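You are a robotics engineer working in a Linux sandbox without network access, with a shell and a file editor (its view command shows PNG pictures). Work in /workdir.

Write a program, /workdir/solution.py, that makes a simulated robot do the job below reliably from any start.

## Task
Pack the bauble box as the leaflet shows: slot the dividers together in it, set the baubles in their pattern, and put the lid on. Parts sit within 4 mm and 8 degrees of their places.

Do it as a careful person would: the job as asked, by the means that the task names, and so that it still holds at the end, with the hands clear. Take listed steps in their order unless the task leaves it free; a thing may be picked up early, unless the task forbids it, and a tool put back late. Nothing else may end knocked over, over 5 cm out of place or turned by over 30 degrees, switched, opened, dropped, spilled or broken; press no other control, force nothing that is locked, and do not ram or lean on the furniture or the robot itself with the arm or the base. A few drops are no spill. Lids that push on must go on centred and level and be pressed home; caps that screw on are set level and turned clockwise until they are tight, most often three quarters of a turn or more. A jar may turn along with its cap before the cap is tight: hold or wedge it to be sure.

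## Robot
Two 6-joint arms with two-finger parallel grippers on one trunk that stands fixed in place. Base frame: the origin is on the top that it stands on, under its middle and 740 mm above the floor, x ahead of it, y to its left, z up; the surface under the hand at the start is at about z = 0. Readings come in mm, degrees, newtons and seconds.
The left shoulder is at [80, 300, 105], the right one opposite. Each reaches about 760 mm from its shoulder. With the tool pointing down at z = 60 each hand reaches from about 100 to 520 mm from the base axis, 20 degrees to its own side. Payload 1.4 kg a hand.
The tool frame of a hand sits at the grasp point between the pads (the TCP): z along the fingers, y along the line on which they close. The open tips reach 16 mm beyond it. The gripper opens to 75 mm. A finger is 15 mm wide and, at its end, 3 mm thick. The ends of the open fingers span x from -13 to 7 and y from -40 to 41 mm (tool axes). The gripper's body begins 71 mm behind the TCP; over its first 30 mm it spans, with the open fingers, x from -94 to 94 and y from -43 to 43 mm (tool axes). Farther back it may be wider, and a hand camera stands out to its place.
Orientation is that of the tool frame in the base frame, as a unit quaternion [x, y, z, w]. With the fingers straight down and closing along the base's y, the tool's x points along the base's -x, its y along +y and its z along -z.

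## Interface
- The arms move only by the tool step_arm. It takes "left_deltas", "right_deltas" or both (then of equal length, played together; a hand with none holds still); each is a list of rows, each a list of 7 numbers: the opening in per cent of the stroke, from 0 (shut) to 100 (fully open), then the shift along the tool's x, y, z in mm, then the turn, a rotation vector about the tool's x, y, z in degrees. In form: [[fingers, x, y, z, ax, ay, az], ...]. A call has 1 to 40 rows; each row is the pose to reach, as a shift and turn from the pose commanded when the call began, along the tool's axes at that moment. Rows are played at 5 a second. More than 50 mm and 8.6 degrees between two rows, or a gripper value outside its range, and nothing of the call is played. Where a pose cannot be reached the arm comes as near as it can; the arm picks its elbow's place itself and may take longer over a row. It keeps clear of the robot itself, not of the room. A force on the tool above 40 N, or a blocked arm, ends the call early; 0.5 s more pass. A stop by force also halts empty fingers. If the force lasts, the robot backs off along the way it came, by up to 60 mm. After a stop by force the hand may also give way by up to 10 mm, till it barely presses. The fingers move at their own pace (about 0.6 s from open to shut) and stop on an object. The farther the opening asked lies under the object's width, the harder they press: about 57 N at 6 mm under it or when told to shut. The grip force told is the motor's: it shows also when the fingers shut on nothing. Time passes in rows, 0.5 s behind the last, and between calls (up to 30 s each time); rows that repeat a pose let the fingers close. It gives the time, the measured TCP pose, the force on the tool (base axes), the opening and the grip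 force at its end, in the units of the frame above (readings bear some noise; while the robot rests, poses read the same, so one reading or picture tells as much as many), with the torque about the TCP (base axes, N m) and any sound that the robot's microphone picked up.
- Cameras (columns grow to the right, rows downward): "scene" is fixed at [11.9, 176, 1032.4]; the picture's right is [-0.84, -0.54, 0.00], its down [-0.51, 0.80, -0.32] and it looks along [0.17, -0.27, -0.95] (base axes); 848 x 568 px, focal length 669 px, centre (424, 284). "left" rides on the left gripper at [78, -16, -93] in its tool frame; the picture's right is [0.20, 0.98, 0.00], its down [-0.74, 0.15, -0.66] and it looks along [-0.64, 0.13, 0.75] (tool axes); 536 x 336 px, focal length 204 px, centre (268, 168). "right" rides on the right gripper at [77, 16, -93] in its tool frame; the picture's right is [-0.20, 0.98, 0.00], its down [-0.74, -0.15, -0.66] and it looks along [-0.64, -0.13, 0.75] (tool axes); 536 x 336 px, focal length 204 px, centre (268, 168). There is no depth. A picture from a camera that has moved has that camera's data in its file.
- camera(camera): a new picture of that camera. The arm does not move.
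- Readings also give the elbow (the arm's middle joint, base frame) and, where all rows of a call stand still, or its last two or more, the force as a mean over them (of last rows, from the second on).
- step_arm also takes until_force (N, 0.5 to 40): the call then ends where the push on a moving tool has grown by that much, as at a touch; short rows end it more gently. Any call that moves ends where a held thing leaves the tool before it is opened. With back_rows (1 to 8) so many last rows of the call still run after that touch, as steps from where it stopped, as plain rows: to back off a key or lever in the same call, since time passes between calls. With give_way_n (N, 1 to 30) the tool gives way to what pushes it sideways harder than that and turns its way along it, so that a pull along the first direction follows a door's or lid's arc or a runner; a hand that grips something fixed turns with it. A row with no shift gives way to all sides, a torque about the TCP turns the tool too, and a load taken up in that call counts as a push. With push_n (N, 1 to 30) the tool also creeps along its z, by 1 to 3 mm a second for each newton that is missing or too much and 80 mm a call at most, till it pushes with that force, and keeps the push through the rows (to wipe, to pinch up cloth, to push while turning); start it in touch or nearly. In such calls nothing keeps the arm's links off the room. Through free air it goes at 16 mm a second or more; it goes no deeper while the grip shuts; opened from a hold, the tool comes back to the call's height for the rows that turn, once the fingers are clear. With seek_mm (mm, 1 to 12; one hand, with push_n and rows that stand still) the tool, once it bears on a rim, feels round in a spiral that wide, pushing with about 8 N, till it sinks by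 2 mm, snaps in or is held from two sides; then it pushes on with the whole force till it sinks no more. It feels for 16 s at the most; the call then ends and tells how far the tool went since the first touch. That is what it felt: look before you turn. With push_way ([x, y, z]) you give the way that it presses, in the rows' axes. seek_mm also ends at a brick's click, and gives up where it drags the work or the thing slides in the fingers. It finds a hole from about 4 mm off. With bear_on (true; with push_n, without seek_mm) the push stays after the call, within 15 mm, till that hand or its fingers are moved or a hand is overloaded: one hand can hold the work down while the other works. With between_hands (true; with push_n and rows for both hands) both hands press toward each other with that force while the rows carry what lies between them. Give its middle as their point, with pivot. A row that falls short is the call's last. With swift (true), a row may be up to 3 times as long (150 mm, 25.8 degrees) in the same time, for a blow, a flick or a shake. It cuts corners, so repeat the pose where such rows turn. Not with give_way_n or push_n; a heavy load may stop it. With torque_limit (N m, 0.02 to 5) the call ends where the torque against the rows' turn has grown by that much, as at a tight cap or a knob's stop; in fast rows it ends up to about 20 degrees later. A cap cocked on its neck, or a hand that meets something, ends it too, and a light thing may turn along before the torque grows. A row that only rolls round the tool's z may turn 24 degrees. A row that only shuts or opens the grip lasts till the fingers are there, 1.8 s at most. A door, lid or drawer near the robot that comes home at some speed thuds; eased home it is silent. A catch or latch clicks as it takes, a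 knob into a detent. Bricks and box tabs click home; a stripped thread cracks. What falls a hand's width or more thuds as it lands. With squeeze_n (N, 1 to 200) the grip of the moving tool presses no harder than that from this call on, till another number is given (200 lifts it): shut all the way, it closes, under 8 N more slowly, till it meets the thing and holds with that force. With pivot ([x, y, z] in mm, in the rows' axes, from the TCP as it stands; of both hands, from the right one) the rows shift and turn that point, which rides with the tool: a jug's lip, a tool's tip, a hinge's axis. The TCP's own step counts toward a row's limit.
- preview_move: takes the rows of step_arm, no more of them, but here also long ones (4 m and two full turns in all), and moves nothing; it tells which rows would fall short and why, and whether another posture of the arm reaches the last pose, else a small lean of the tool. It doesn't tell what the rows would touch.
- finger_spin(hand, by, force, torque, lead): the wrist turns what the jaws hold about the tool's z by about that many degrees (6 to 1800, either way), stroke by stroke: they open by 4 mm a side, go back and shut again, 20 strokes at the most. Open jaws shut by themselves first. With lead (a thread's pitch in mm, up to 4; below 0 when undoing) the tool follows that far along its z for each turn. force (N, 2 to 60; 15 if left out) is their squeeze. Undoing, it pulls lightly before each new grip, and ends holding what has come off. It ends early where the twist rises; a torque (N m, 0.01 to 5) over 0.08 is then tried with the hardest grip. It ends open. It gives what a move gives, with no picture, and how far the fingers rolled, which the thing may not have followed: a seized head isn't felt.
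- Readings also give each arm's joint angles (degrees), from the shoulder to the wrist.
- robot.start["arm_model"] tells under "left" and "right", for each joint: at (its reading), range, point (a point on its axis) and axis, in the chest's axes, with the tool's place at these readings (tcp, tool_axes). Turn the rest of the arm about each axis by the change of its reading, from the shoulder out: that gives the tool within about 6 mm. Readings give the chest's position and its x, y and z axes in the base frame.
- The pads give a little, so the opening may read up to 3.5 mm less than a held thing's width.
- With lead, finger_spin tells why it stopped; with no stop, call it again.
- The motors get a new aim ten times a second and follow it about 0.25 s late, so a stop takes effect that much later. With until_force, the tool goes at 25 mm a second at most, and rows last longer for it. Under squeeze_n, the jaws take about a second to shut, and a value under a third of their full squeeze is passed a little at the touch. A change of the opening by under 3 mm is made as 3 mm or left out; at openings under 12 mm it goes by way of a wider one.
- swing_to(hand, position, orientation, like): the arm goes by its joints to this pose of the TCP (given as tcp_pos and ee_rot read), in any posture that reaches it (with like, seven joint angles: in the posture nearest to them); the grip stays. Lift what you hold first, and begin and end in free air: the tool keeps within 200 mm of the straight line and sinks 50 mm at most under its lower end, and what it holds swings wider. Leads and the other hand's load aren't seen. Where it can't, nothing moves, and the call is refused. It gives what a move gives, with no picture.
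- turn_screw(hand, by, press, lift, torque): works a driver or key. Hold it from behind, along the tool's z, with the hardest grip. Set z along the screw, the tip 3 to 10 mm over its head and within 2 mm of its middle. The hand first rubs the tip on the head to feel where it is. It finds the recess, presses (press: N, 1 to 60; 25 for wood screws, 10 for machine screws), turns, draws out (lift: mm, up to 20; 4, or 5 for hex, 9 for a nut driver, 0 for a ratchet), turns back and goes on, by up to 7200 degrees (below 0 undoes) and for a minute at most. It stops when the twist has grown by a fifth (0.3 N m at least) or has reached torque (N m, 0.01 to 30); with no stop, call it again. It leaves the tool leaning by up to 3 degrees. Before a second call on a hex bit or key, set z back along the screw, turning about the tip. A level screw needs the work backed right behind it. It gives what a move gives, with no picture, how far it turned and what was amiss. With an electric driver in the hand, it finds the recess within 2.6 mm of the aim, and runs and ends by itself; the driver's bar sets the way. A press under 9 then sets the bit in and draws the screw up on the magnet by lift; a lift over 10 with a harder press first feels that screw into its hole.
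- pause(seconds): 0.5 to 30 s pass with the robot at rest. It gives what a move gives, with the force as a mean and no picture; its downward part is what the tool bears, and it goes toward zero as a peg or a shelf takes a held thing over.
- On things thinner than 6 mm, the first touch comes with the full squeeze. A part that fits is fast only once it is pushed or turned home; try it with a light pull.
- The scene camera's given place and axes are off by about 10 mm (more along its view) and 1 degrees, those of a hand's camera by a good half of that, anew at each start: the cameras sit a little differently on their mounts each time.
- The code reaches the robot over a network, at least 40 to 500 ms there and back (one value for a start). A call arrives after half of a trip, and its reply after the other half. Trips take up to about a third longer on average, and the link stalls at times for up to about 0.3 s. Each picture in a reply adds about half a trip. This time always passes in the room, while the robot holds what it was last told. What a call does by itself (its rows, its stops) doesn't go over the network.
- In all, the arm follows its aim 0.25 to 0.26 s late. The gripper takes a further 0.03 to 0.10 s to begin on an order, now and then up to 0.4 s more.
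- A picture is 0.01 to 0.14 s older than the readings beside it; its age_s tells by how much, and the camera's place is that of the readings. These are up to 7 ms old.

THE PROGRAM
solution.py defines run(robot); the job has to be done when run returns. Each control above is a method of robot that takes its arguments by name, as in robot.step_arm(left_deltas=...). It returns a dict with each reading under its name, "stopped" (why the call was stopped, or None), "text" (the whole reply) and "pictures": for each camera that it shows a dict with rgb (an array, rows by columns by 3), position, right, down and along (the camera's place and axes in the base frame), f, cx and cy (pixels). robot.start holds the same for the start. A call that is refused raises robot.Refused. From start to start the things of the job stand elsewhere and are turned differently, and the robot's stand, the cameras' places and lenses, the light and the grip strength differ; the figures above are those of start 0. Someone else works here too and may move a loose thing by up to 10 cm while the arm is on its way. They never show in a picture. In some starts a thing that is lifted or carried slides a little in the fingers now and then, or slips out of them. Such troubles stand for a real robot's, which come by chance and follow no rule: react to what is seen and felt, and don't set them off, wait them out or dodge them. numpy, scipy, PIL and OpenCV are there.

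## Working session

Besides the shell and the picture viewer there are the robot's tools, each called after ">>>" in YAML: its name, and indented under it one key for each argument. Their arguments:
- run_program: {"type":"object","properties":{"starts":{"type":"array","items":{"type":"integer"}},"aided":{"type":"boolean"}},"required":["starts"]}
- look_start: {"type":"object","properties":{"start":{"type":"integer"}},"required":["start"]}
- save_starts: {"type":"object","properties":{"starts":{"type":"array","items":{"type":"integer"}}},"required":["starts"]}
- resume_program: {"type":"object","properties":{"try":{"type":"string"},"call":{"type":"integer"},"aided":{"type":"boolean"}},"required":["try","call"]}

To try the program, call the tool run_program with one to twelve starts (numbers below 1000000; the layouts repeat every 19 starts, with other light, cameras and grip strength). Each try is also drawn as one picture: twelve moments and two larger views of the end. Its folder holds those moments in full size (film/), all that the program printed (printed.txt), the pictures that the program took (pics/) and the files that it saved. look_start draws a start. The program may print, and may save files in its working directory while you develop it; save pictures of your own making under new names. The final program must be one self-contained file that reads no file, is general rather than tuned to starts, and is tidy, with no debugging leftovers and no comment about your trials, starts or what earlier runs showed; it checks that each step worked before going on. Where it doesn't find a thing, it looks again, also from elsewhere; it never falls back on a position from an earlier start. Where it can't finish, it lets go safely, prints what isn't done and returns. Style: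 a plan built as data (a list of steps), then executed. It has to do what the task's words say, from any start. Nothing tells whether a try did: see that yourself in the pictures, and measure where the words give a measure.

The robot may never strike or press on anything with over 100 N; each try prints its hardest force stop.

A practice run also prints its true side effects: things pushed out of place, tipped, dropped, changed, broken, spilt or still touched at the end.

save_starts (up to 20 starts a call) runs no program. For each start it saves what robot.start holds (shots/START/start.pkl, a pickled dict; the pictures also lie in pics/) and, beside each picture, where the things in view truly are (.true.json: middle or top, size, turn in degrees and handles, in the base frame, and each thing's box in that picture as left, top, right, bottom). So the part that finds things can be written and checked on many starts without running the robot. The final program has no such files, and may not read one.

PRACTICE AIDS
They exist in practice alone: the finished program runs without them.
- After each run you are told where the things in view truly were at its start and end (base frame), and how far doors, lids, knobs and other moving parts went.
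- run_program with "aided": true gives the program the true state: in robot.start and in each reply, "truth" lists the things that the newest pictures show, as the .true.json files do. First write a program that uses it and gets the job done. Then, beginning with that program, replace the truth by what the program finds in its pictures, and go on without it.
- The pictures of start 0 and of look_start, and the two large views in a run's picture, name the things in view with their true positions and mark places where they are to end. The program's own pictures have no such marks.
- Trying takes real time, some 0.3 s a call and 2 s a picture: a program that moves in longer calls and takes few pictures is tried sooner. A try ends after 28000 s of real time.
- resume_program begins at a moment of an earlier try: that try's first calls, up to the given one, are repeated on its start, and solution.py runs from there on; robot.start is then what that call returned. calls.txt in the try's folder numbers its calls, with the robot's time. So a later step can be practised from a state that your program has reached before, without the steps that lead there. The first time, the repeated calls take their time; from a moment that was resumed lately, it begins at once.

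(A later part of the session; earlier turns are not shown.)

View /workdir/runs/043_start100/film.png

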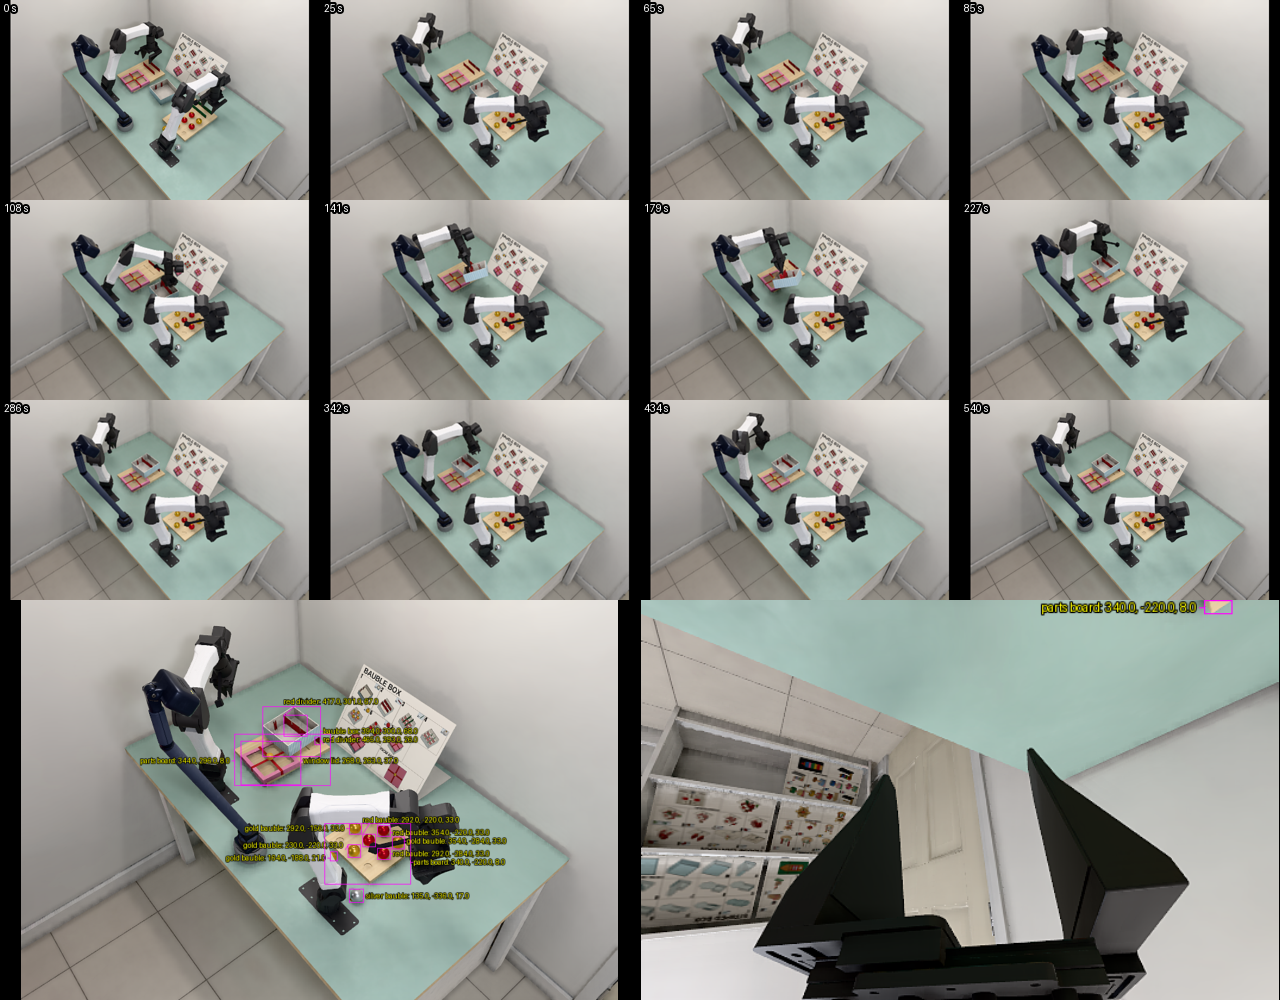

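```bash
cd /workdir; ls; wc -l src/*.py
```

```text
__pycache__
build.sh
pics
runs
shots
solution.py
src
start0
tmp
   250 src/arm.py
   219 src/bauble.py
    90 src/box.py
   127 src/calib.py
   131 src/dev.py
    67 src/divider.py
    41 src/exp.py
   130 src/fit.py
   221 src/hands.py
   212 src/job.py
   177 src/kin.py
    37 src/lid.py
    41 src/plan.py
    23 src/probe.py
    25 src/rel.py
    50 src/solids.py
   310 src/things.py
    29 src/tips.py
   133 src/view.py
   339 src/world.py
  2652 total
```

```bash
cd /workdir; cat src/job.py src/hands.py
```

```text
# The plan, and working through it.


class Step:
    """One step of the leaflet: a part, and its place in the box's frame."""

    def __init__(self, kind, colour, where, x, y, z, yaw=0.0):
        self.kind, self.colour, self.place = kind, colour, flat_pose(x, y, z, yaw)
        self.name = f"{colour} {kind.NAME} {where}"


PLAN = [
    Step(Divider, "red", "in the first guides", 0, -LANE, BOX_FLOOR),
    Step(Divider, "red", "in the second guides", 0, LANE, BOX_FLOOR),
    Step(Divider, "green", "in the first notches", -LANE, 0, BOX_FLOOR, 90),
    Step(Divider, "green", "in the second notches", LANE, 0, BOX_FLOOR, 90),
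    Step(Bauble, "silver", "in the middle", 0, 0, IN_BOX),
    Step(Bauble, "gold", "at the first side", CELLS, 0, IN_BOX),
    Step(Bauble, "gold", "at the second side", 0, CELLS, IN_BOX),
    Step(Bauble, "gold", "at the third side", -CELLS, 0, IN_BOX),
    Step(Bauble, "gold", "at the fourth side", 0, -CELLS, IN_BOX),
    Step(Bauble, "red", "in the first corner", CELLS, CELLS, IN_BOX),
    Step(Bauble, "red", "in the second corner", -CELLS, CELLS, IN_BOX),
    Step(Bauble, "red", "in the third corner", -CELLS, -CELLS, IN_BOX),
    Step(Bauble, "red", "in the fourth corner", CELLS, -CELLS, IN_BOX),
    Step(Lid, "pink", "on the box", 0, 0, LID_SEAT),
]
TRIES = 8


def choose(world, step):
    """A loose part for a step, freshly looked at."""
    for _ in range(6):
        if not world.search(lambda: world.known(step.kind, step.colour)):
            break
        known, goal = world.known(step.kind, step.colour), apply(world.box, step.place[:3, 3])
        strays = [thing for thing in known if world.in_box(thing.place)]
        thing = min(strays or known, key=lambda thing: 1000 * thing.failures + np.linalg.norm(thing.place - goal))
        if world.inspect(thing):
            return thing
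    raise Failure(f"no {step.colour} {step.kind.NAME} is to be found")


def awkward(world, bauble, grasp):
    """Whether a bauble had better be moved into a dimple before it is taken by its cap."""
    strained = grasp is None or (grasp.cost > 15.0 and world.rest_height(bauble.place) != IN_DIMPLE)
    return not world.in_box(bauble.place) and (strained or bauble.tilt > 20.0)


def relay(world, bauble, goal):
    """Moves a bauble into an empty dimple, turning its cap up on the way; false if there is no such move."""
    others = [thing.place for thing in world.loose if thing is not bauble]
    dimples = [dimple for dimple in world.dimples if all(np.linalg.norm(dimple - place) > 30 for place in others)]
    for grasp, dimple in plan_relay(world, bauble, goal, dimples)[:4]:
        own = np.linalg.norm(dimple - bauble.place) < 10.0
        if own or (dimple := empty_dimple(world.look_at(dimple, (170, 200, 240)), dimple)) is not None:
            pick(world, grasp)
            dimple = np.r_[grasp.origin[:2, 3], IN_DIMPLE] if own else dimple
            pose, _ = righting(world, grasp.arm, bauble, grasp.in_hand[:3, 2], dimple + 0.5 * UP)
            put_down(world, grasp, moved(pose, dimple + 0.5 * UP - apply(pose, grasp.in_hand[:3, 3])))
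            return True
    return False


def fetch(world, step):
    """Gets a step's part into a hand that can also set it in its place."""
    thing = choose(world, step)
    for _ in range(4):
        goal = world.box @ step.place
        grasp = plan_grasp(world, thing, goal)
        if step.kind is Bauble and awkward(world, thing, grasp) and relay(world, thing, goal):
            if not world.inspect(thing):
                break
        elif grasp is not None:
            pick(world, grasp)
            return grasp
        else:
            break
    thing.failures += 1
    raise Failure(f"no hand can take the {step.colour} {step.kind.NAME} to its place")


def deliver(world, step, grasp):
    """Sets a held part in its place, or back where it came from if that can't be done."""
    unconfirmed = None
    for _ in range(4):
        put = bring_over(world, grasp, step.place)
        if put is None:
            break
        aimed = world.box[:3, 3]
        if step.kind.set_in(grasp.arm, put):
            still = unconfirmed is not None and np.linalg.norm(aimed - unconfirmed) < 6.0
            if still or step.kind is not Divider or world.box_stays(grasp.look()):
                world.packed[step] = grasp.thing
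                return let_go(grasp)
            unconfirmed = aimed
        rise(grasp.arm)
    put_back(world, grasp)
    raise Failure("it doesn't go in")


def check(world, step):
    """Looks whether a part sits in its place; if it doesn't, it counts as loose again, unless it is past helping."""
    world.done.discard(step)
    thing = world.packed[step]
    thing.askew = not thing.sits(world, step.place)
    if thing.askew and not thing.past_helping():
        world.loose.append(world.packed.pop(step))
        thing.failures += 1
        raise Failure(f"the {step.name} doesn't sit right")
    world.done.add(step)


def right_baubles(world):
    """Rolls the baubles that lean in the box back up."""
    for bauble in [thing for thing in world.loose if isinstance(thing, Bauble) and world.in_box(thing.place)]:
        for _ in range(4):
            if bauble.past_helping() or not (world.inspect(bauble) and bauble.tilt > 10.0 and roll_back(world, bauble)):
                break


def do(world, step):
    """Gets a step's part into its place and checks it. Before the box is shut, all baubles are checked again."""
    if not world.held():
        right_baubles(world)
    lodgers = [thing for thing in world.known(step.kind, step.colour)
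               if world.lies_at(thing, step) and (thing.past_helping() or not thing.askew)]
    if world.held():
        deliver(world, step, world.held())
    elif lodgers and step not in world.packed:
        world.loose.remove(lodgers[0])
        world.packed[step] = lodgers[0]
    elif step not in world.packed:
        for earlier in PLAN if step.kind is Lid else ():
            if earlier.kind is Bauble:
                check(world, earlier)
        deliver(world, step, fetch(world, step))
    check(world, step)


def next_step(world):
    """The first step that isn't done; but a part in the hand, or one that has fallen into the box, comes first."""
    steps = [step for step in PLAN if step not in world.done]
    strays = [thing for thing in world.loose if world.in_box(thing.place)]
    for thing in [world.held().thing] if world.held() else strays:
        own = [step for step in steps if isinstance(thing, step.kind) and step.colour == thing.colour]
        if own and steps[0].kind is own[0].kind and steps[0] not in world.packed:
            return min(own, key=lambda step: not world.lies_at(thing, step))
    return steps[0]


def recover(world, keep_hold):
    """Gets the hands up and away, and looks for what has slipped out of them."""
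    for arm in world.arms.values():
        if arm.held:
            arm.set_grip(0.0)
        if arm.held and not arm.held.holding():
            arm.held.thing.lay(arm.pose @ arm.held.in_hand)
            world.lose(arm.held.thing)
            arm.held, world.disturbed = None, True
        if not arm.held and arm.grip == 0.0:
            arm.set_grip(max(arm.opening + 6.0, 18.0))
        rise(arm)
    if world.held() and not keep_hold:
        put_back(world, world.held())
    for arm in world.arms.values():
        if not arm.held:
            world.park(arm)
    if world.disturbed:
        world.look_at_box()
        world.search(world.all_known)
        world.disturbed = False


def work(world):
    """Works through the plan; a step that fails is tried again, from a safe posture."""
    failures, in_a_row = collections.Counter(), 0
    while len(world.boards) == 2 and len(world.done) < len(PLAN) and max(failures.values(), default=0) < TRIES:
        step = next_step(world)
        try:
            if in_a_row:
                recover(world, keep_hold=in_a_row % 3 > 0)
                step = next_step(world)
            do(world, step)
            in_a_row = 0
        except (Failure, world.robot.Refused) as trouble:
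            print(f"{step.name}: {trouble}")
            failures[step], in_a_row = failures[step] + 1, in_a_row + 1


def leave(world):
    """Sets down what is still held, and takes the hands away."""
    if world.held():
        put_back(world, world.held())
    for arm in world.arms.values():
        rise(arm)
        world.park(arm)


def run(robot):
    world = World(robot, PLAN)
    for stage in (World.survey, work, leave):
        for _ in range(3):
            try:
                stage(world)
                break
            except (Failure, robot.Refused) as trouble:
                print(trouble)
    undone = [step.name for step in PLAN if step not in world.done or world.packed[step].askew]
    print("Not done: " + "; ".join(undone) if undone else "The box is packed.")


# Picking up and setting down.

ROUND_THE_BALL = Jaws(50.0, 46.0, 10, 30.0, 44.0)


class Grasp:
    """An arm's grasp on a part: first as planned, then as held."""

    def __init__(self, arm, thing, pose, jaws, cost):
        self.arm, self.thing, self.jaws, self.cost = arm, thing, jaws, cost
        self.in_hand, self.origin = inverse(pose) @ thing.pose, thing.pose

    def balls(self):
        return np.c_[apply(self.in_hand, self.thing.COVER[:, :3]), self.thing.COVER[:, 3]]

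    def holding(self):
        return self.jaws.least < self.arm.opening < self.jaws.most

    def look(self):
        """A picture with the part in the hand, which also tells how it sits there now."""
        view = self.arm.look()
        if not self.holding():
            raise Failure(f"{self.thing.name} has slipped out")
        self.in_hand = self.thing.in_hand(view, self.in_hand)
        view.hide(apply(view.tool @ self.in_hand, self.thing.CORNERS))
        return view


def plan_grasp(world, thing, goal):
    """The best grasp that takes a part from where it is to a goal, or None."""
    (holds, costs), grasps = thing.holds(), []
    takes, puts = (pose @ thing.SAME[:, None] @ holds for pose in (thing.pose, goal))
    jaws = thing.JAWS._replace(open=thing.JAWS.release - 2.0) if world.in_box(thing.place) else thing.JAWS
    for arm in world.arms.values():
        solids = world.beside(arm, thing)
        total = effort(arm, takes, thing.lift(thing.pose), solids, jaws.open) + costs + thing.shunned(takes)
        if np.isfinite(total.min()):
            total += effort(arm, puts, thing.lift(goal), solids, jaws.release).min(axis=0)
            grasps.append(Grasp(arm, thing, takes[np.unravel_index(np.argmin(total), total.shape)], jaws, total.min()))
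    return min((grasp for grasp in grasps if np.isfinite(grasp.cost)), key=lambda grasp: grasp.cost, default=None)


def round_the_ball(world, arm, bauble, centre, opening, depths=(9.0,)):
    """Tool poses with the fingers on both sides of a ball, so far beyond the TCP, and their costs."""
    heading, pitch, depth = grid(range(0, 360, 10), range(-45, 56, 5), depths)
    turn = hand_turn(heading, pitch)
    poses = frame(turn, centre - turn[..., 2] * depth[:, None])
    costs = effort(arm, poses, bauble.lift(frame(None, centre)), world.beside(arm, bauble), opening)
    return poses, costs + (pitch / 30) ** 2 + 2.0 * (depth - min(depths))


def righting(world, arm, bauble, caps, dimple):
    """For caps given in the tool frame, the best tool pose at a dimple and its cost, with the tilt that is left."""
    poses, costs = round_the_ball(world, arm, bauble, dimple, ROUND_THE_BALL.release)
    total = costs + 1.5 * np.degrees(np.arccos(np.clip(caps @ poses[:, 2, :3].T, -1, 1)))
    return poses[np.argmin(total, axis=-1)], total.min(axis=-1)


def plan_relay(world, bauble, goal, dimples):
    """A grasp round a bauble, and the dimple to set it into, more upright and in reach for its way to the goal."""
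    start, options, jaws = bauble.pose, [], ROUND_THE_BALL
    takes = {arm: round_the_ball(world, arm, bauble, bauble.place, jaws.open, (9.0, 13.0))
             for arm in world.arms.values()}
    for dimple in dimples:
        bauble.pose = frame(None, dimple)
        onward = plan_grasp(world, bauble, goal)
        bauble.pose = start
        for arm, (poses, costs) in takes.items():
            caps = bauble.axis @ poses[:, :3, :3]
            total = costs + righting(world, arm, bauble, caps, dimple)[1] + 300.0 * ramp(np.abs(caps[:, 1]), 0.55, 1.0)
            total += bauble.shunned(poses) + (onward.cost if onward else 100.0)
            options.append((Grasp(arm, bauble, poses[np.argmin(total)], jaws, total.min()), dimple))
    return sorted((option for option in options if np.isfinite(option[0].cost)), key=lambda option: option[0].cost)


def rise(arm):
    """Lifts a hand straight up until it is above everything, or as far as it can go."""
    balls = arm.balls(arm.opening)
    wanted = ALL_BELOW + 4.0 - (apply(arm.pose, balls[:, :3])[:, 2] - balls[:, 3]).min()
    for height in np.arange(wanted, 2.0, -6.0):
        if arm.margin(arm.chain.solve(arm.above(arm.pose, height))) > 0.0:
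            if not arm.line(arm.above(arm.pose, height), pace=10, free=False):
                raise Failure(f"the {arm.side} arm stopped: {arm.stopped}")
            return


def come_down(arm, pose, *stations):
    """Lowers the tool onto a pose, lining it up at these heights above it; false if something is in the way."""
    for height in (*stations, 0.0):
        stage = arm.above(pose, height)
        arm.line(stage, pace=9 if height else 5, free=height > 12.0)
        if arm.pose[2, 3] > stage[2, 3] + 8.0:
            return False
        arm.settle(stage, *((0.8, 2.5, 3) if height else (0.9, 1.5, 2)))
    return np.linalg.norm(arm.pose[:3, 3] - pose[:3, 3]) < 5.5


def pick(world, grasp):
    """Takes a part up, after a last look at it from just above."""
    arm, thing = grasp.arm, grasp.thing
    arm.grip = grasp.jaws.open
    world.go(arm, arm.above(thing.pose @ inverse(grasp.in_hand), thing.lift(thing.pose)))
    view = arm.look()
    if not thing.refit(world, view) and thing.missing(view, world.around(thing)):
        world.lose(thing)
        raise Failure(f"{thing.name} is gone")
    shift = thing.place - grasp.origin[:3, 3]
    if np.linalg.norm(shift) > 8.0 or angle_between(grasp.origin[:3, 2], thing.pose[:3, 2]) > 12.0:
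        raise Failure(f"{thing.name} doesn't lie as it did")
    pose = moved(grasp.origin @ inverse(grasp.in_hand), shift)
    thing.tried.append(pose)
    thing.lay(thing.pose)
    if not come_down(arm, pose, 20.0 if world.in_box(thing.place) else 14.0):
        raise Failure(f"the fingers don't get down to {thing.name}")
    arm.set_grip(0.0, squeeze_n=grasp.jaws.squeeze)
    if not grasp.holding():
        raise Failure(f"the fingers missed {thing.name}")
    grasp.origin, grasp.in_hand = thing.pose, thing.clamped(inverse(arm.pose) @ thing.pose)
    arm.held = grasp
    world.loose.remove(thing)
    thing.tried.pop()
    grasp.look()
    arm.line(arm.above(arm.pose, thing.lift(thing.pose)), pace=10, free=False)
    if not grasp.holding():
        raise Failure(f"{thing.name} has slipped out")


def roll_back(world, bauble):
    """Rolls a bauble that leans in its cell upright, with a stroke of the shut fingertips; false if out of reach."""
    way, turn = -unit(bauble.axis * [1, 1, 0]), hand_turn(*grid(range(0, 360, 10), (10, 20, 30)))
    starts = frame(turn, bauble.place + 2.0 * way + (BALL - 2.5) * UP - turn @ (FINGER_END * [1, 0, 1]))
    stroke = min(0.55 * bauble.tilt, 14.0) * (way - 0.2 * UP)
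    ends = np.array([starts, moved(starts, stroke)])
    costs = {arm: effort(arm, ends, 36.0, world.beside(arm, bauble), 0.0).sum(axis=0) + 5.0 * turn[..., 0] @ way
             for arm in world.arms.values()}
    arm = min(costs, key=lambda arm: costs[arm].min())
    if not np.isfinite(costs[arm].min()):
        return False
    start, seen = starts[np.argmin(costs[arm])], bauble.place
    arm.grip = 0.0
    world.go(arm, arm.above(start, 36.0))
    bauble.refit(world, arm.look())
    start = moved(start, bauble.place - seen)
    come_down(arm, start, 12.0)
    arm.line(moved(start, stroke), pace=2, free=False)
    bauble.lay(frame(None, world.cell(bauble.place)))
    bauble.askew = False
    rise(arm)
    return True


def bring_over(world, grasp, place):
    """Brings a held part above its place in the box, and gives the tool pose that sets it there."""
    arm, thing = grasp.arm, grasp.thing
    for _ in range(5):
        goal = world.box @ place
        puts = goal @ thing.SAME @ inverse(grasp.in_hand)
        costs = effort(arm, puts, thing.lift(goal), world.beside(arm), grasp.jaws.release)
        if not np.isfinite(costs.min()):
            return None
        way = np.argmin(costs + 0.5 * travel(arm.joints, arm.chain.solve(puts)))
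        world.go(arm, arm.above(puts[way], thing.lift(goal)))
        box = world.see_box(grasp.look())
        if box is None:
            world.look_at_box()
            continue
        goal = frame((world.box @ place)[:3, :3], apply(box, place[:3, 3]))
        put = goal @ thing.SAME[way] @ inverse(grasp.in_hand)
        if (strides([puts[way], put]) < [4.0, 8.0]).all():
            return put
    raise Failure("the box doesn't keep still under the hand")


def wiggle(arm, pose, radius):
    """Feels round in a small circle, bearing lightly on what is in the way, and goes on down to a pose."""
    middle = moved(pose, max(arm.pose[2, 3] - 5.0 - pose[2, 3], 0.0) * UP)
    arm.line(*[moved(middle, radius * rz(angle)[:, 0]) for angle in range(0, 361, 60)], pose, pace=4, free=False)


def slide_home(arm, put, free_height, stages, force, slack):
    """Lowers a part that has to find its way in; false if it stays caught above its place."""
    arm.line(arm.above(put, free_height))
    arm.settle(arm.above(put, free_height), 0.6, 2.5, 4)
    for height in stages:
        stage = arm.above(put, height)
        arm.line(stage, pace=4, free=False)
        for radius in (1.5, 2.5, 4.0, None):
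            if arm.pose[2, 3] < stage[2, 3] + 4.0:
                break
            if radius is None:
                return False
            wiggle(arm, stage, radius)
    arm.line(put, pace=4, free=False)
    return arm.press(force)[2, 3] < put[2, 3] + slack


def let_go(grasp):
    """Opens the fingers, and lets the part come to rest before they rise past it."""
    grasp.arm.set_grip(grasp.jaws.release)
    grasp.arm.held = None
    grasp.arm.robot.pause(seconds=1.0)
    rise(grasp.arm)


def put_down(world, grasp, pose):
    """Sets a held part down outside the box, with the tool at a pose."""
    arm, thing = grasp.arm, grasp.thing
    world.go(arm, arm.above(pose, thing.lift(pose @ grasp.in_hand)))
    centre = apply(pose, grasp.in_hand[:3, 3])
    grasp.look()
    pose = moved(pose, centre - apply(pose, grasp.in_hand[:3, 3]))
    thing.set_down(arm, pose)
    thing.lay(arm.pose @ grasp.in_hand)
    world.loose.append(thing)
    let_go(grasp)


def put_back(world, grasp):
    put_down(world, grasp, grasp.origin @ inverse(grasp.in_hand))
```

```bash
cd /workdir; cat src/things.py src/divider.py
```

```text
# The parts: how each kind is seen, held, set in and checked.

Jaws = collections.namedtuple("Jaws", "open release squeeze least most")


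class Thing:
    """A part of the job at the pose where it was last seen. A hold is a tool pose in the part's own frame."""

    HEADROOM = 4.0

    def __init__(self, colour, pose, doubt=0.0):
        self.colour, self.pose, self.doubt, self.failures, self.tried = colour, pose, doubt, 0, []
        self.name, self.askew = f"the {colour} {self.NAME}", False

    @property
    def place(self):
        return self.pose[:3, 3]

    def merge(self, other):
        """Takes in another sighting of the same part; true if it has moved."""
        shifted = np.linalg.norm(other.place - self.place) > 3.0 + 2.0 * (self.doubt + other.doubt)
        if shifted or other.doubt < 1.3 * self.doubt:
            self.pose, self.doubt = other.pose, other.doubt
        return shifted

    def lay(self, pose):
        self.pose, self.doubt = pose, 3.0

    def lift(self, pose):
        """How far the part has to rise from a pose to pass over everything."""
        return ALL_BELOW + self.HEADROOM - (apply(pose, self.COVER[:, :3])[..., 2] - self.COVER[:, 3]).min(axis=-1)

    def shunned(self, poses):
        """A cost for tool poses that are turned much like those with which it couldn't be taken."""
        likeness = (np.sum(poses[..., :3, :3] * old[:3, :3], axis=(-1, -2)) for old in self.tried)
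        return sum(40.0 * ramp(value, 2.85, 3.0) for value in likeness)

    def past_helping(self):
        return self.failures + len(self.tried) >= 5

    def missing(self, view, solids):
        """Whether the picture shows its place without it."""
        spots, eye = apply(self.pose, self.SPOTS), view.pose[:3, 3]
        pixels = view.project(spots)
        sight = view.clear(pixels) & (solids.gaps(np.linspace(spots, eye, 60)[1:]) > 0).all(axis=0)
        if np.linalg.norm(self.place - eye) > 400 or sight.mean() < 0.6:
            return False
        return sample(cv2.dilate(view.shade(self.colour), np.ones((5, 5), np.uint8)), pixels)[sight].mean() < 0.15

    def sights(self):
        return -UP[None]

    def sure(self):
        return True

    def clamped(self, in_hand):
        return in_hand

    @staticmethod
    def set_down(arm, pose):
        return come_down(arm, pose, 14.0)


class Divider(Thing):
    NAME, JAWS, DISTANCES = "divider", Jaws(30.0, 14.0, 200, 0.6, 6.0), (190, 230, 280)
    SAME = frame(rz([0.0, 180.0]))
    COVER = np.array([[x, 0, z, 6] for x in np.linspace(-63, 63, 7) for z in (6, 34)], float)
    CORNERS = grid((-DIVIDER_HALF, DIVIDER_HALF), (-DIVIDER_THICK, DIVIDER_THICK), (0, DIVIDER_HEIGHT)).T
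    SPOTS = grid((-55, -40, -8, 8, 40, 55), (0,), (24, 34)).T

    @classmethod
    def find(cls, world, view, colour):
        return [cls(colour, levelled(fit.place, GROOVE_FLOOR), np.linalg.norm(fit.pose[:3, 3]) / 200)
                for fit in find_dividers(view, colour, world.open_ground(view, cls))]

    @staticmethod
    def solids(pose):
        return [block(pose, (DIVIDER_HALF, DIVIDER_THICK), DIVIDER_HEIGHT)]

    def sights(self):
        return np.array([unit(side * 0.75 * self.pose[:3, 1] - UP) for side in (-1, 1)])

    def edge_on(self, view):
        return abs(unit(apply(inverse(self.pose), view.pose[:3, 3]))[1]) < 0.3

    def missing(self, view, solids):
        return not self.edge_on(view) and super().missing(view, solids)

    def refit(self, world, view):
        """Measures the part anew in a close picture; false if that fails."""
        if self.edge_on(view):
            return False
        if world.in_box(self.place):
            return self.fit_top(view)
        fit = fit_standing_divider(view, self.pose, self.colour, (5, 3, 2), 5.0)
        if fit is not None:
            self.pose = levelled(fit.place, GROOVE_FLOOR)
        return fit is not None

    def fit_top(self, view):
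        """Measures it by its top edge alone, as in the box, where it is free only in height."""
        guess = inverse(view.pose) @ self.pose
        top = [edge for edge in divider_edges(self.colour, 0.0)(guess) if edge.out[2] > 0]
        fit = Fit(view, guess, top, [0.1, 4.0, 0.1, 0.1, 0.1, 8.0], (9, 4, 2), view.covered())
        if fit.support > 0.5:
            self.pose = fit.place
        return fit.support > 0.5

    @staticmethod
    def holds():
        """Holds by the top edge, and their costs: the camera should have the near end in sight."""
        pitch, along = grid(range(-25, 51, 5), range(-12, 13, 4))
        turn = hand_turn(0 * pitch, pitch)
        holds = frame(turn, np.c_[along, 0 * along, 23 + 0 * along] - turn @ [1.0, 0.0, 16.0])
        near_end = apply(inverse(holds), [-DIVIDER_HALF, 0, 25])[:, 0]
        return holds, np.abs(pitch - 8) / 8 + 5 * ramp(near_end, 58, 72)

    def clamped(self, in_hand):
        """The pads lay a flat part into their own plane."""
        normal = in_hand[:3, 1]
        onto = np.array([0.0, np.sign(normal[1]), 0.0])
        return frame(rot(unit(np.cross(normal, onto)) * angle_between(normal, onto)) @ in_hand[:3, :3],
                     in_hand[:3, 3] * [1, 0, 1])

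    def in_hand(self, view, guess):
        """The held part in the tool frame, as the hand's picture has it."""
        seen = fit_held_divider(view, guess, self.colour, [0.5, 6.0, 0.4, 6.0, 0.4, 3.0])
        slid = seen is not None and (np.abs(offset_from(guess, seen)[[1, 3, 5]]) > [3.0, 2.5, 4.5]).any()
        return self.clamped(seen) if slid and (view.tool @ guess)[2, 3] > BOARD_TOP else guess

    @staticmethod
    def set_down(arm, pose):
        return slide_home(arm, pose, 16.0, (3.0,), 4.0, 6.0)

    @staticmethod
    def set_in(arm, put):
        return slide_home(arm, put, 55.0, (43.0, 29.0, 10.0), 7.0, 7.0)

    def sits(self, world, place):
        """Whether its top edge runs where it should."""
        ends, earlier = np.outer([-1, 1], [60.0 if self.colour == "red" else LANE, 0, 0]), []
        for _ in range(3):
            self.pose = place
            view, box = world.look_at_box(apply(place, DIVIDER_HEIGHT * UP), (200, 240, 290), self.sights(), earlier)
            earlier.append(view.sight)
            self.pose = box @ place
            if self.fit_top(view) and np.abs(apply(inverse(box @ place) @ self.pose, ends)[:, 2]).max() < 3.5:
                return True
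        return False


class Bauble(Thing):
    NAME, JAWS, DISTANCES = "bauble", Jaws(22.0, 18.0, 12, 5.0, 13.0), (150, 175, 200, 240, 290)
    SAME = frame(rz(np.arange(0.0, 360.0, 10.0)))
    COVER = np.array([[0, 0, 0, BALL]], float)
    CORNERS = (BALL + 1) * unit(grid(*[(-1, -0.4, 0.4, 1)] * 3).T)
    SPOTS, UNDER_FINGERS = grid(*[(-7, 7)] * 3).T, 19.8

    def __init__(self, colour, pose, doubt):
        super().__init__(colour, pose, doubt)
        self.evidence = np.zeros(len(CAP_AXES))

    @classmethod
    def find(cls, world, view, colour):
        return [cls(colour, frame(None, sphere.centre), sphere.doubt / 2)
                for sphere in find_spheres(view, colour, world.open_ground(view, cls)) if world.rested(sphere)]

    @property
    def axis(self):
        return self.pose[:3, 2]

    def merge(self, other):
        turn, shifted = self.pose[:3, :3], super().merge(other)
        self.pose = frame(turn, self.place)
        if shifted:
            self.lay(other.pose)
        return shifted

    def lay(self, pose):
        super().lay(pose)
        self.evidence = np.zeros(len(CAP_AXES))

    @staticmethod
    def solids(pose):
        return [ball(pose[:3, 3], BALL), ball(apply(pose, 19.5 * UP), 6.0)]

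    @property
    def tilt(self):
        return angle_between(self.axis, UP)

    def sights(self):
        """From above at first; then toward the cap, which can be placed well only against the ball."""
        return -unit(1.1 * UP + self.axis)[None]

    def refit(self, world, view):
        """Measures its place, and adds to the evidence on where its cap points."""
        sphere, boxed = Sphere(view, self.place, self.colour, 0.3, hidden=world.hider(view)), world.in_box(self.place)
        if world.rested(sphere):
            self.merge(Bauble(self.colour, frame(None, sphere.centre), sphere.doubt / 2))
        elif boxed and occupant(view, self.place, world.hider(view)) == self.colour:
            sphere.centre = self.place
        else:
            return False
        if not boxed or angle_between(sphere.ray, -UP) < 30.0:
            self.evidence = self.evidence + cap_evidence(sphere, 24.0 if boxed else 34.0, boxed)
        axis = best_axis(self.evidence) if self.evidence.any() else self.axis
        upright = angle_between(axis, UP) < (5.0 if world.rest_height(self.place) == IN_DIMPLE else 15.0)
        self.pose, self.doubt = frame(turn_onto(UP if upright else axis), sphere.centre), sphere.doubt / 2
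        return True

    def sure(self):
        return self.evidence.max() > 1.7

    @staticmethod
    def holds():
        """Holds by the cap, with the fingers' corners down on the ball, and their costs."""
        pitch = np.arange(10.0, 56.0, 5.0)
        back, height = np.interp(pitch, [30, 45, 55], [4.7, 2.8, 1.0]), np.interp(pitch, [15, 25], [17.2, 16.7])
        turn = hand_turn(0 * pitch, pitch)
        holds = frame(turn, np.c_[-back, 0 * back, height] - turn @ (FINGER_END * [1, 0, 1]))
        return holds, ((pitch - 15) / 8) ** 2

    def clamped(self, in_hand):
        """The fingers' corners tip it away from themselves a little."""
        return frame(ry(1.0) @ in_hand[:3, :3], in_hand[:3, 3])

    def in_hand(self, view, guess):
        """The held bauble in the tool frame; where it hangs by its cap, some of a shift comes from a swing."""
        centre, by_cap = apply(view.tool, guess[:3, 3]), view.opening < self.JAWS.most
        sphere = Sphere(view, centre, self.colour, 0.3)
        if sphere.support < 0.5 or sphere.filled < 0.5:
            return guess
        along = (centre - sphere.free) @ sphere.ray * sphere.doubt ** 2 / (sphere.doubt ** 2 + 1.0)
        if by_cap:
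            spoke = sphere.free + along * sphere.ray - apply(view.tool, FINGER_END * [1, 0, 1])
            short = (self.UNDER_FINGERS - np.linalg.norm(spoke)) / max(unit(spoke) @ sphere.ray, 0.4)
            along += 0.3 * np.clip(short, -3, 3)
        seen = apply(inverse(view.tool), sphere.free + along * sphere.ray)
        return frame(ry(0.6 * by_cap * np.cross(seen - guess[:3, 3], guess[:3, 2])[1]) @ guess[:3, :3], seen)

    @staticmethod
    def set_in(arm, put):
        return come_down(arm, moved(put, 1.0 * UP), 42.0, 10.0)

    def sits(self, world, place):
        """Whether its cap stands up over the middle of its cell."""
        evidence, earlier = 0.0, []
        for _ in range(3):
            view, box = world.look_at_box(place[:3, 3], self.DISTANCES, earlier=earlier)
            earlier.append(view.sight)
            self.lay(box @ place)
            sphere = Sphere(view, self.place, self.colour)
            sphere.centre = self.place
            evidence = evidence + cap_evidence(sphere, 16.0, True)
            if evidence.max() > 1.5 and CAP_MIDDLE * np.linalg.norm(best_axis(evidence)[:2]) < 3.4:
                return True
        return False


class Lid(Thing):
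    NAME, JAWS, DISTANCES = "lid", Jaws(44.0, 36.0, 40, 18.0, 27.0), (220, 260, 310)
    SAME, HEADROOM = frame(rz([0.0, 90.0, 180.0, 270.0])), 38.0
    COVER = np.array([[x, y, 10, 10] for x in np.linspace(-67, 67, 5) for y in np.linspace(-67, 67, 5)], float)
    CORNERS = np.vstack([[KNOB_HEIGHT * UP + KNOB * grid(*[(-1, 1)] * 3).T],
                         apply(SAME, grid((LID_WINDOW, LID_HALF), (-LID_HALF, LID_HALF), (0, LID_TOP)).T),
                         apply(SAME, grid((0, LID_HALF), (-RIBBON, RIBBON), (LID_TOP - 2, LID_TOP)).T)])
    SPOTS = apply(SAME, [[68, y, LID_TOP] for y in (-50, -25, 25, 50)]).reshape(-1, 3)

    @classmethod
    def find(cls, world, view, colour):
        fit = find_lid(view)
        return [] if fit is None else [cls(colour, fit.place, np.linalg.norm(fit.pose[:3, 3]) / 200)]

    @staticmethod
    def solids(pose):
        return [block(pose, (LID_HALF, LID_HALF), LID_TOP), ball(apply(pose, KNOB_HEIGHT * UP), KNOB)]

    def refit(self, world, view):
        fit = fit_lid(view, self.pose, (4, 4, 6, 10, 10, 6))
        if fit is not None:
            self.pose = fit.place
        return fit is not None

    @staticmethod
    def holds():
        """Holds by the knob, and their costs."""
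        heading, pitch = grid(range(0, 90, 10), range(0, 41, 5))
        turn = hand_turn(heading, pitch)
        return frame(turn, KNOB_HEIGHT * UP - turn @ [0.0, 0.0, 8.0]), pitch / 6

    def in_hand(self, view, guess):
        fit = fit_lid(view, view.tool @ guess, (6, 6, 6, 5, 5, 5))
        return guess if fit is None else inverse(view.tool) @ fit.place

    @staticmethod
    def set_in(arm, put):
        return slide_home(arm, put, 22.0, (10.0,), 22.0, 4.0)

    def sits(self, world, place):
        """Whether it lies level, as deep as it goes."""
        self.pose, earlier = world.box @ place, []
        for _ in range(3):
            view = world.look_at(apply(self.pose, LID_TOP * UP), self.DISTANCES, earlier=earlier)
            earlier.append(view.sight)
            if self.refit(world, view):
                corners = apply(self.pose @ self.SAME, [LID_HALF, LID_HALF, 0.0])[:, 2] - place[2, 3]
                return np.abs(corners).max() < 3.5
        return False


# Seeing the dividers.

DIVIDER_HALF, DIVIDER_HEIGHT, DIVIDER_THICK = 68.5, 40.0, 1.5
BOARD_TOP, GROOVE_FLOOR = 16.0, 6.0


def divider_edges(colour, low):
    """The outline of the face toward the camera, down to the given height, as a function of the pose."""
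    def edges(pose):
        eye = inverse(pose)[:3, 3]
        y, found = DIVIDER_THICK * np.sign(eye[1]), []
        whole = [(-DIVIDER_HALF + 3, DIVIDER_HALF - 3)]
        parts = [(-DIVIDER_HALF + 3, -LANE - 5), (-LANE + 5, LANE - 5), (LANE + 5, DIVIDER_HALF - 3)]
        for side in (-1, 1):
            ends = [[side * DIVIDER_HALF, y, z] for z in (low + 3.5, DIVIDER_HEIGHT - 2)]
            found.append(Edge(*ends, [side, 0, 0], colour, -1, spacing=1.5))
        for z, out, spans in ((DIVIDER_HEIGHT, 1, parts if colour == "red" else whole),
                              (low, -1, whole if colour == "red" else parts)):
            found += [Edge([a, y, z], [b, y, z], [0, 0, out], colour, -1) for a, b in spans]
        return found

    return edges


def fit_standing_divider(view, guess, colour, reaches=(8, 4, 2), spread=12.0):
    """A divider that stands in its groove near the guess, or None."""
    fit = Fit(view, inverse(view.pose) @ guess, divider_edges(colour, BOARD_TOP - GROOVE_FLOOR),
              [1.0, 0.4, spread / 2, spread, spread, 1.0], reaches, view.covered())
    upright = angle_between(fit.place[:3, 2], UP) < 6 and abs(fit.place[2, 3] - GROOVE_FLOOR) < 4
    return fit if upright and fit.support > 0.5 and fit.hits.sum() > 25 and fit.hits[:2].max() >= 2 else None


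def find_dividers(view, colour, allowed):
    """All standing dividers of a colour that show most of a face, with at least one end."""
    (low, low_sight), (high, high_sight) = (view.from_above(view.shade(colour), z) for z in (21.0, 41.0))
    ridge = np.prod([cv2.dilate(part, np.ones((2, 2), np.uint8)) for part in (low, high)], axis=0) * allowed
    if (ridge > 0.3).sum() < 20:
        return []
    window = tuple(slice(max(cells.min() - 20, 0), cells.max() + 21) for cells in np.nonzero(ridge > 0.3))
    evidence = np.float32((ridge - 0.3) * low_sight * high_sight)[window]
    spots = CELL * np.stack(np.meshgrid(*[np.arange(-28, 29)] * 2, indexing="ij"), axis=2)
    yaws, scores, places = np.arange(0.0, 180.0, 3.0), [], MAP[window]
    for yaw in yaws:
        along, across = np.moveaxis(np.abs(spots @ rz(yaw)[:2, :2]), 2, 0)
        line = np.maximum(1 - across / CELL, 0.0) * ((along < DIVIDER_HALF) * 2.0 - (along < DIVIDER_HALF + 15))
        line = np.float32(line / line[line > 0].sum())
        scores.append(cv2.filter2D(evidence, -1, line, borderType=cv2.BORDER_CONSTANT))
    best, turns, found = np.max(scores, axis=0), np.argmax(scores, axis=0), []
    for _ in range(5):
        cell = np.unravel_index(np.argmax(best), best.shape)
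        if best[cell] < 0.25:
            break
        guess = flat_pose(*places[cell], GROOVE_FLOOR, yaws[turns[cell]])
        best[(np.abs((places - places[cell]) @ guess[:2, :2]) < [110, 20]).all(axis=2)] = 0.0
        fit = fit_standing_divider(view, guess, colour)
        if fit is not None and fit.support > 0.75 and fit.hits[:2].max() >= 4 and (fit.hits >= fit.looked / 3).all():
            found.append(fit)
    return found


def fit_held_divider(view, in_hand, colour, spread, reaches=(6, 3, 2)):
    """The held divider in the tool frame, starting from where it was, or None if it isn't seen there."""
    to_camera = inverse(view.pose) @ view.tool
    fit = Fit(view, to_camera @ in_hand, divider_edges(colour, 0.0), spread, reaches, view.covered())
    return inverse(to_camera) @ fit.pose if fit.support > 0.45 and fit.hits[:2].max() >= 2 else None
```

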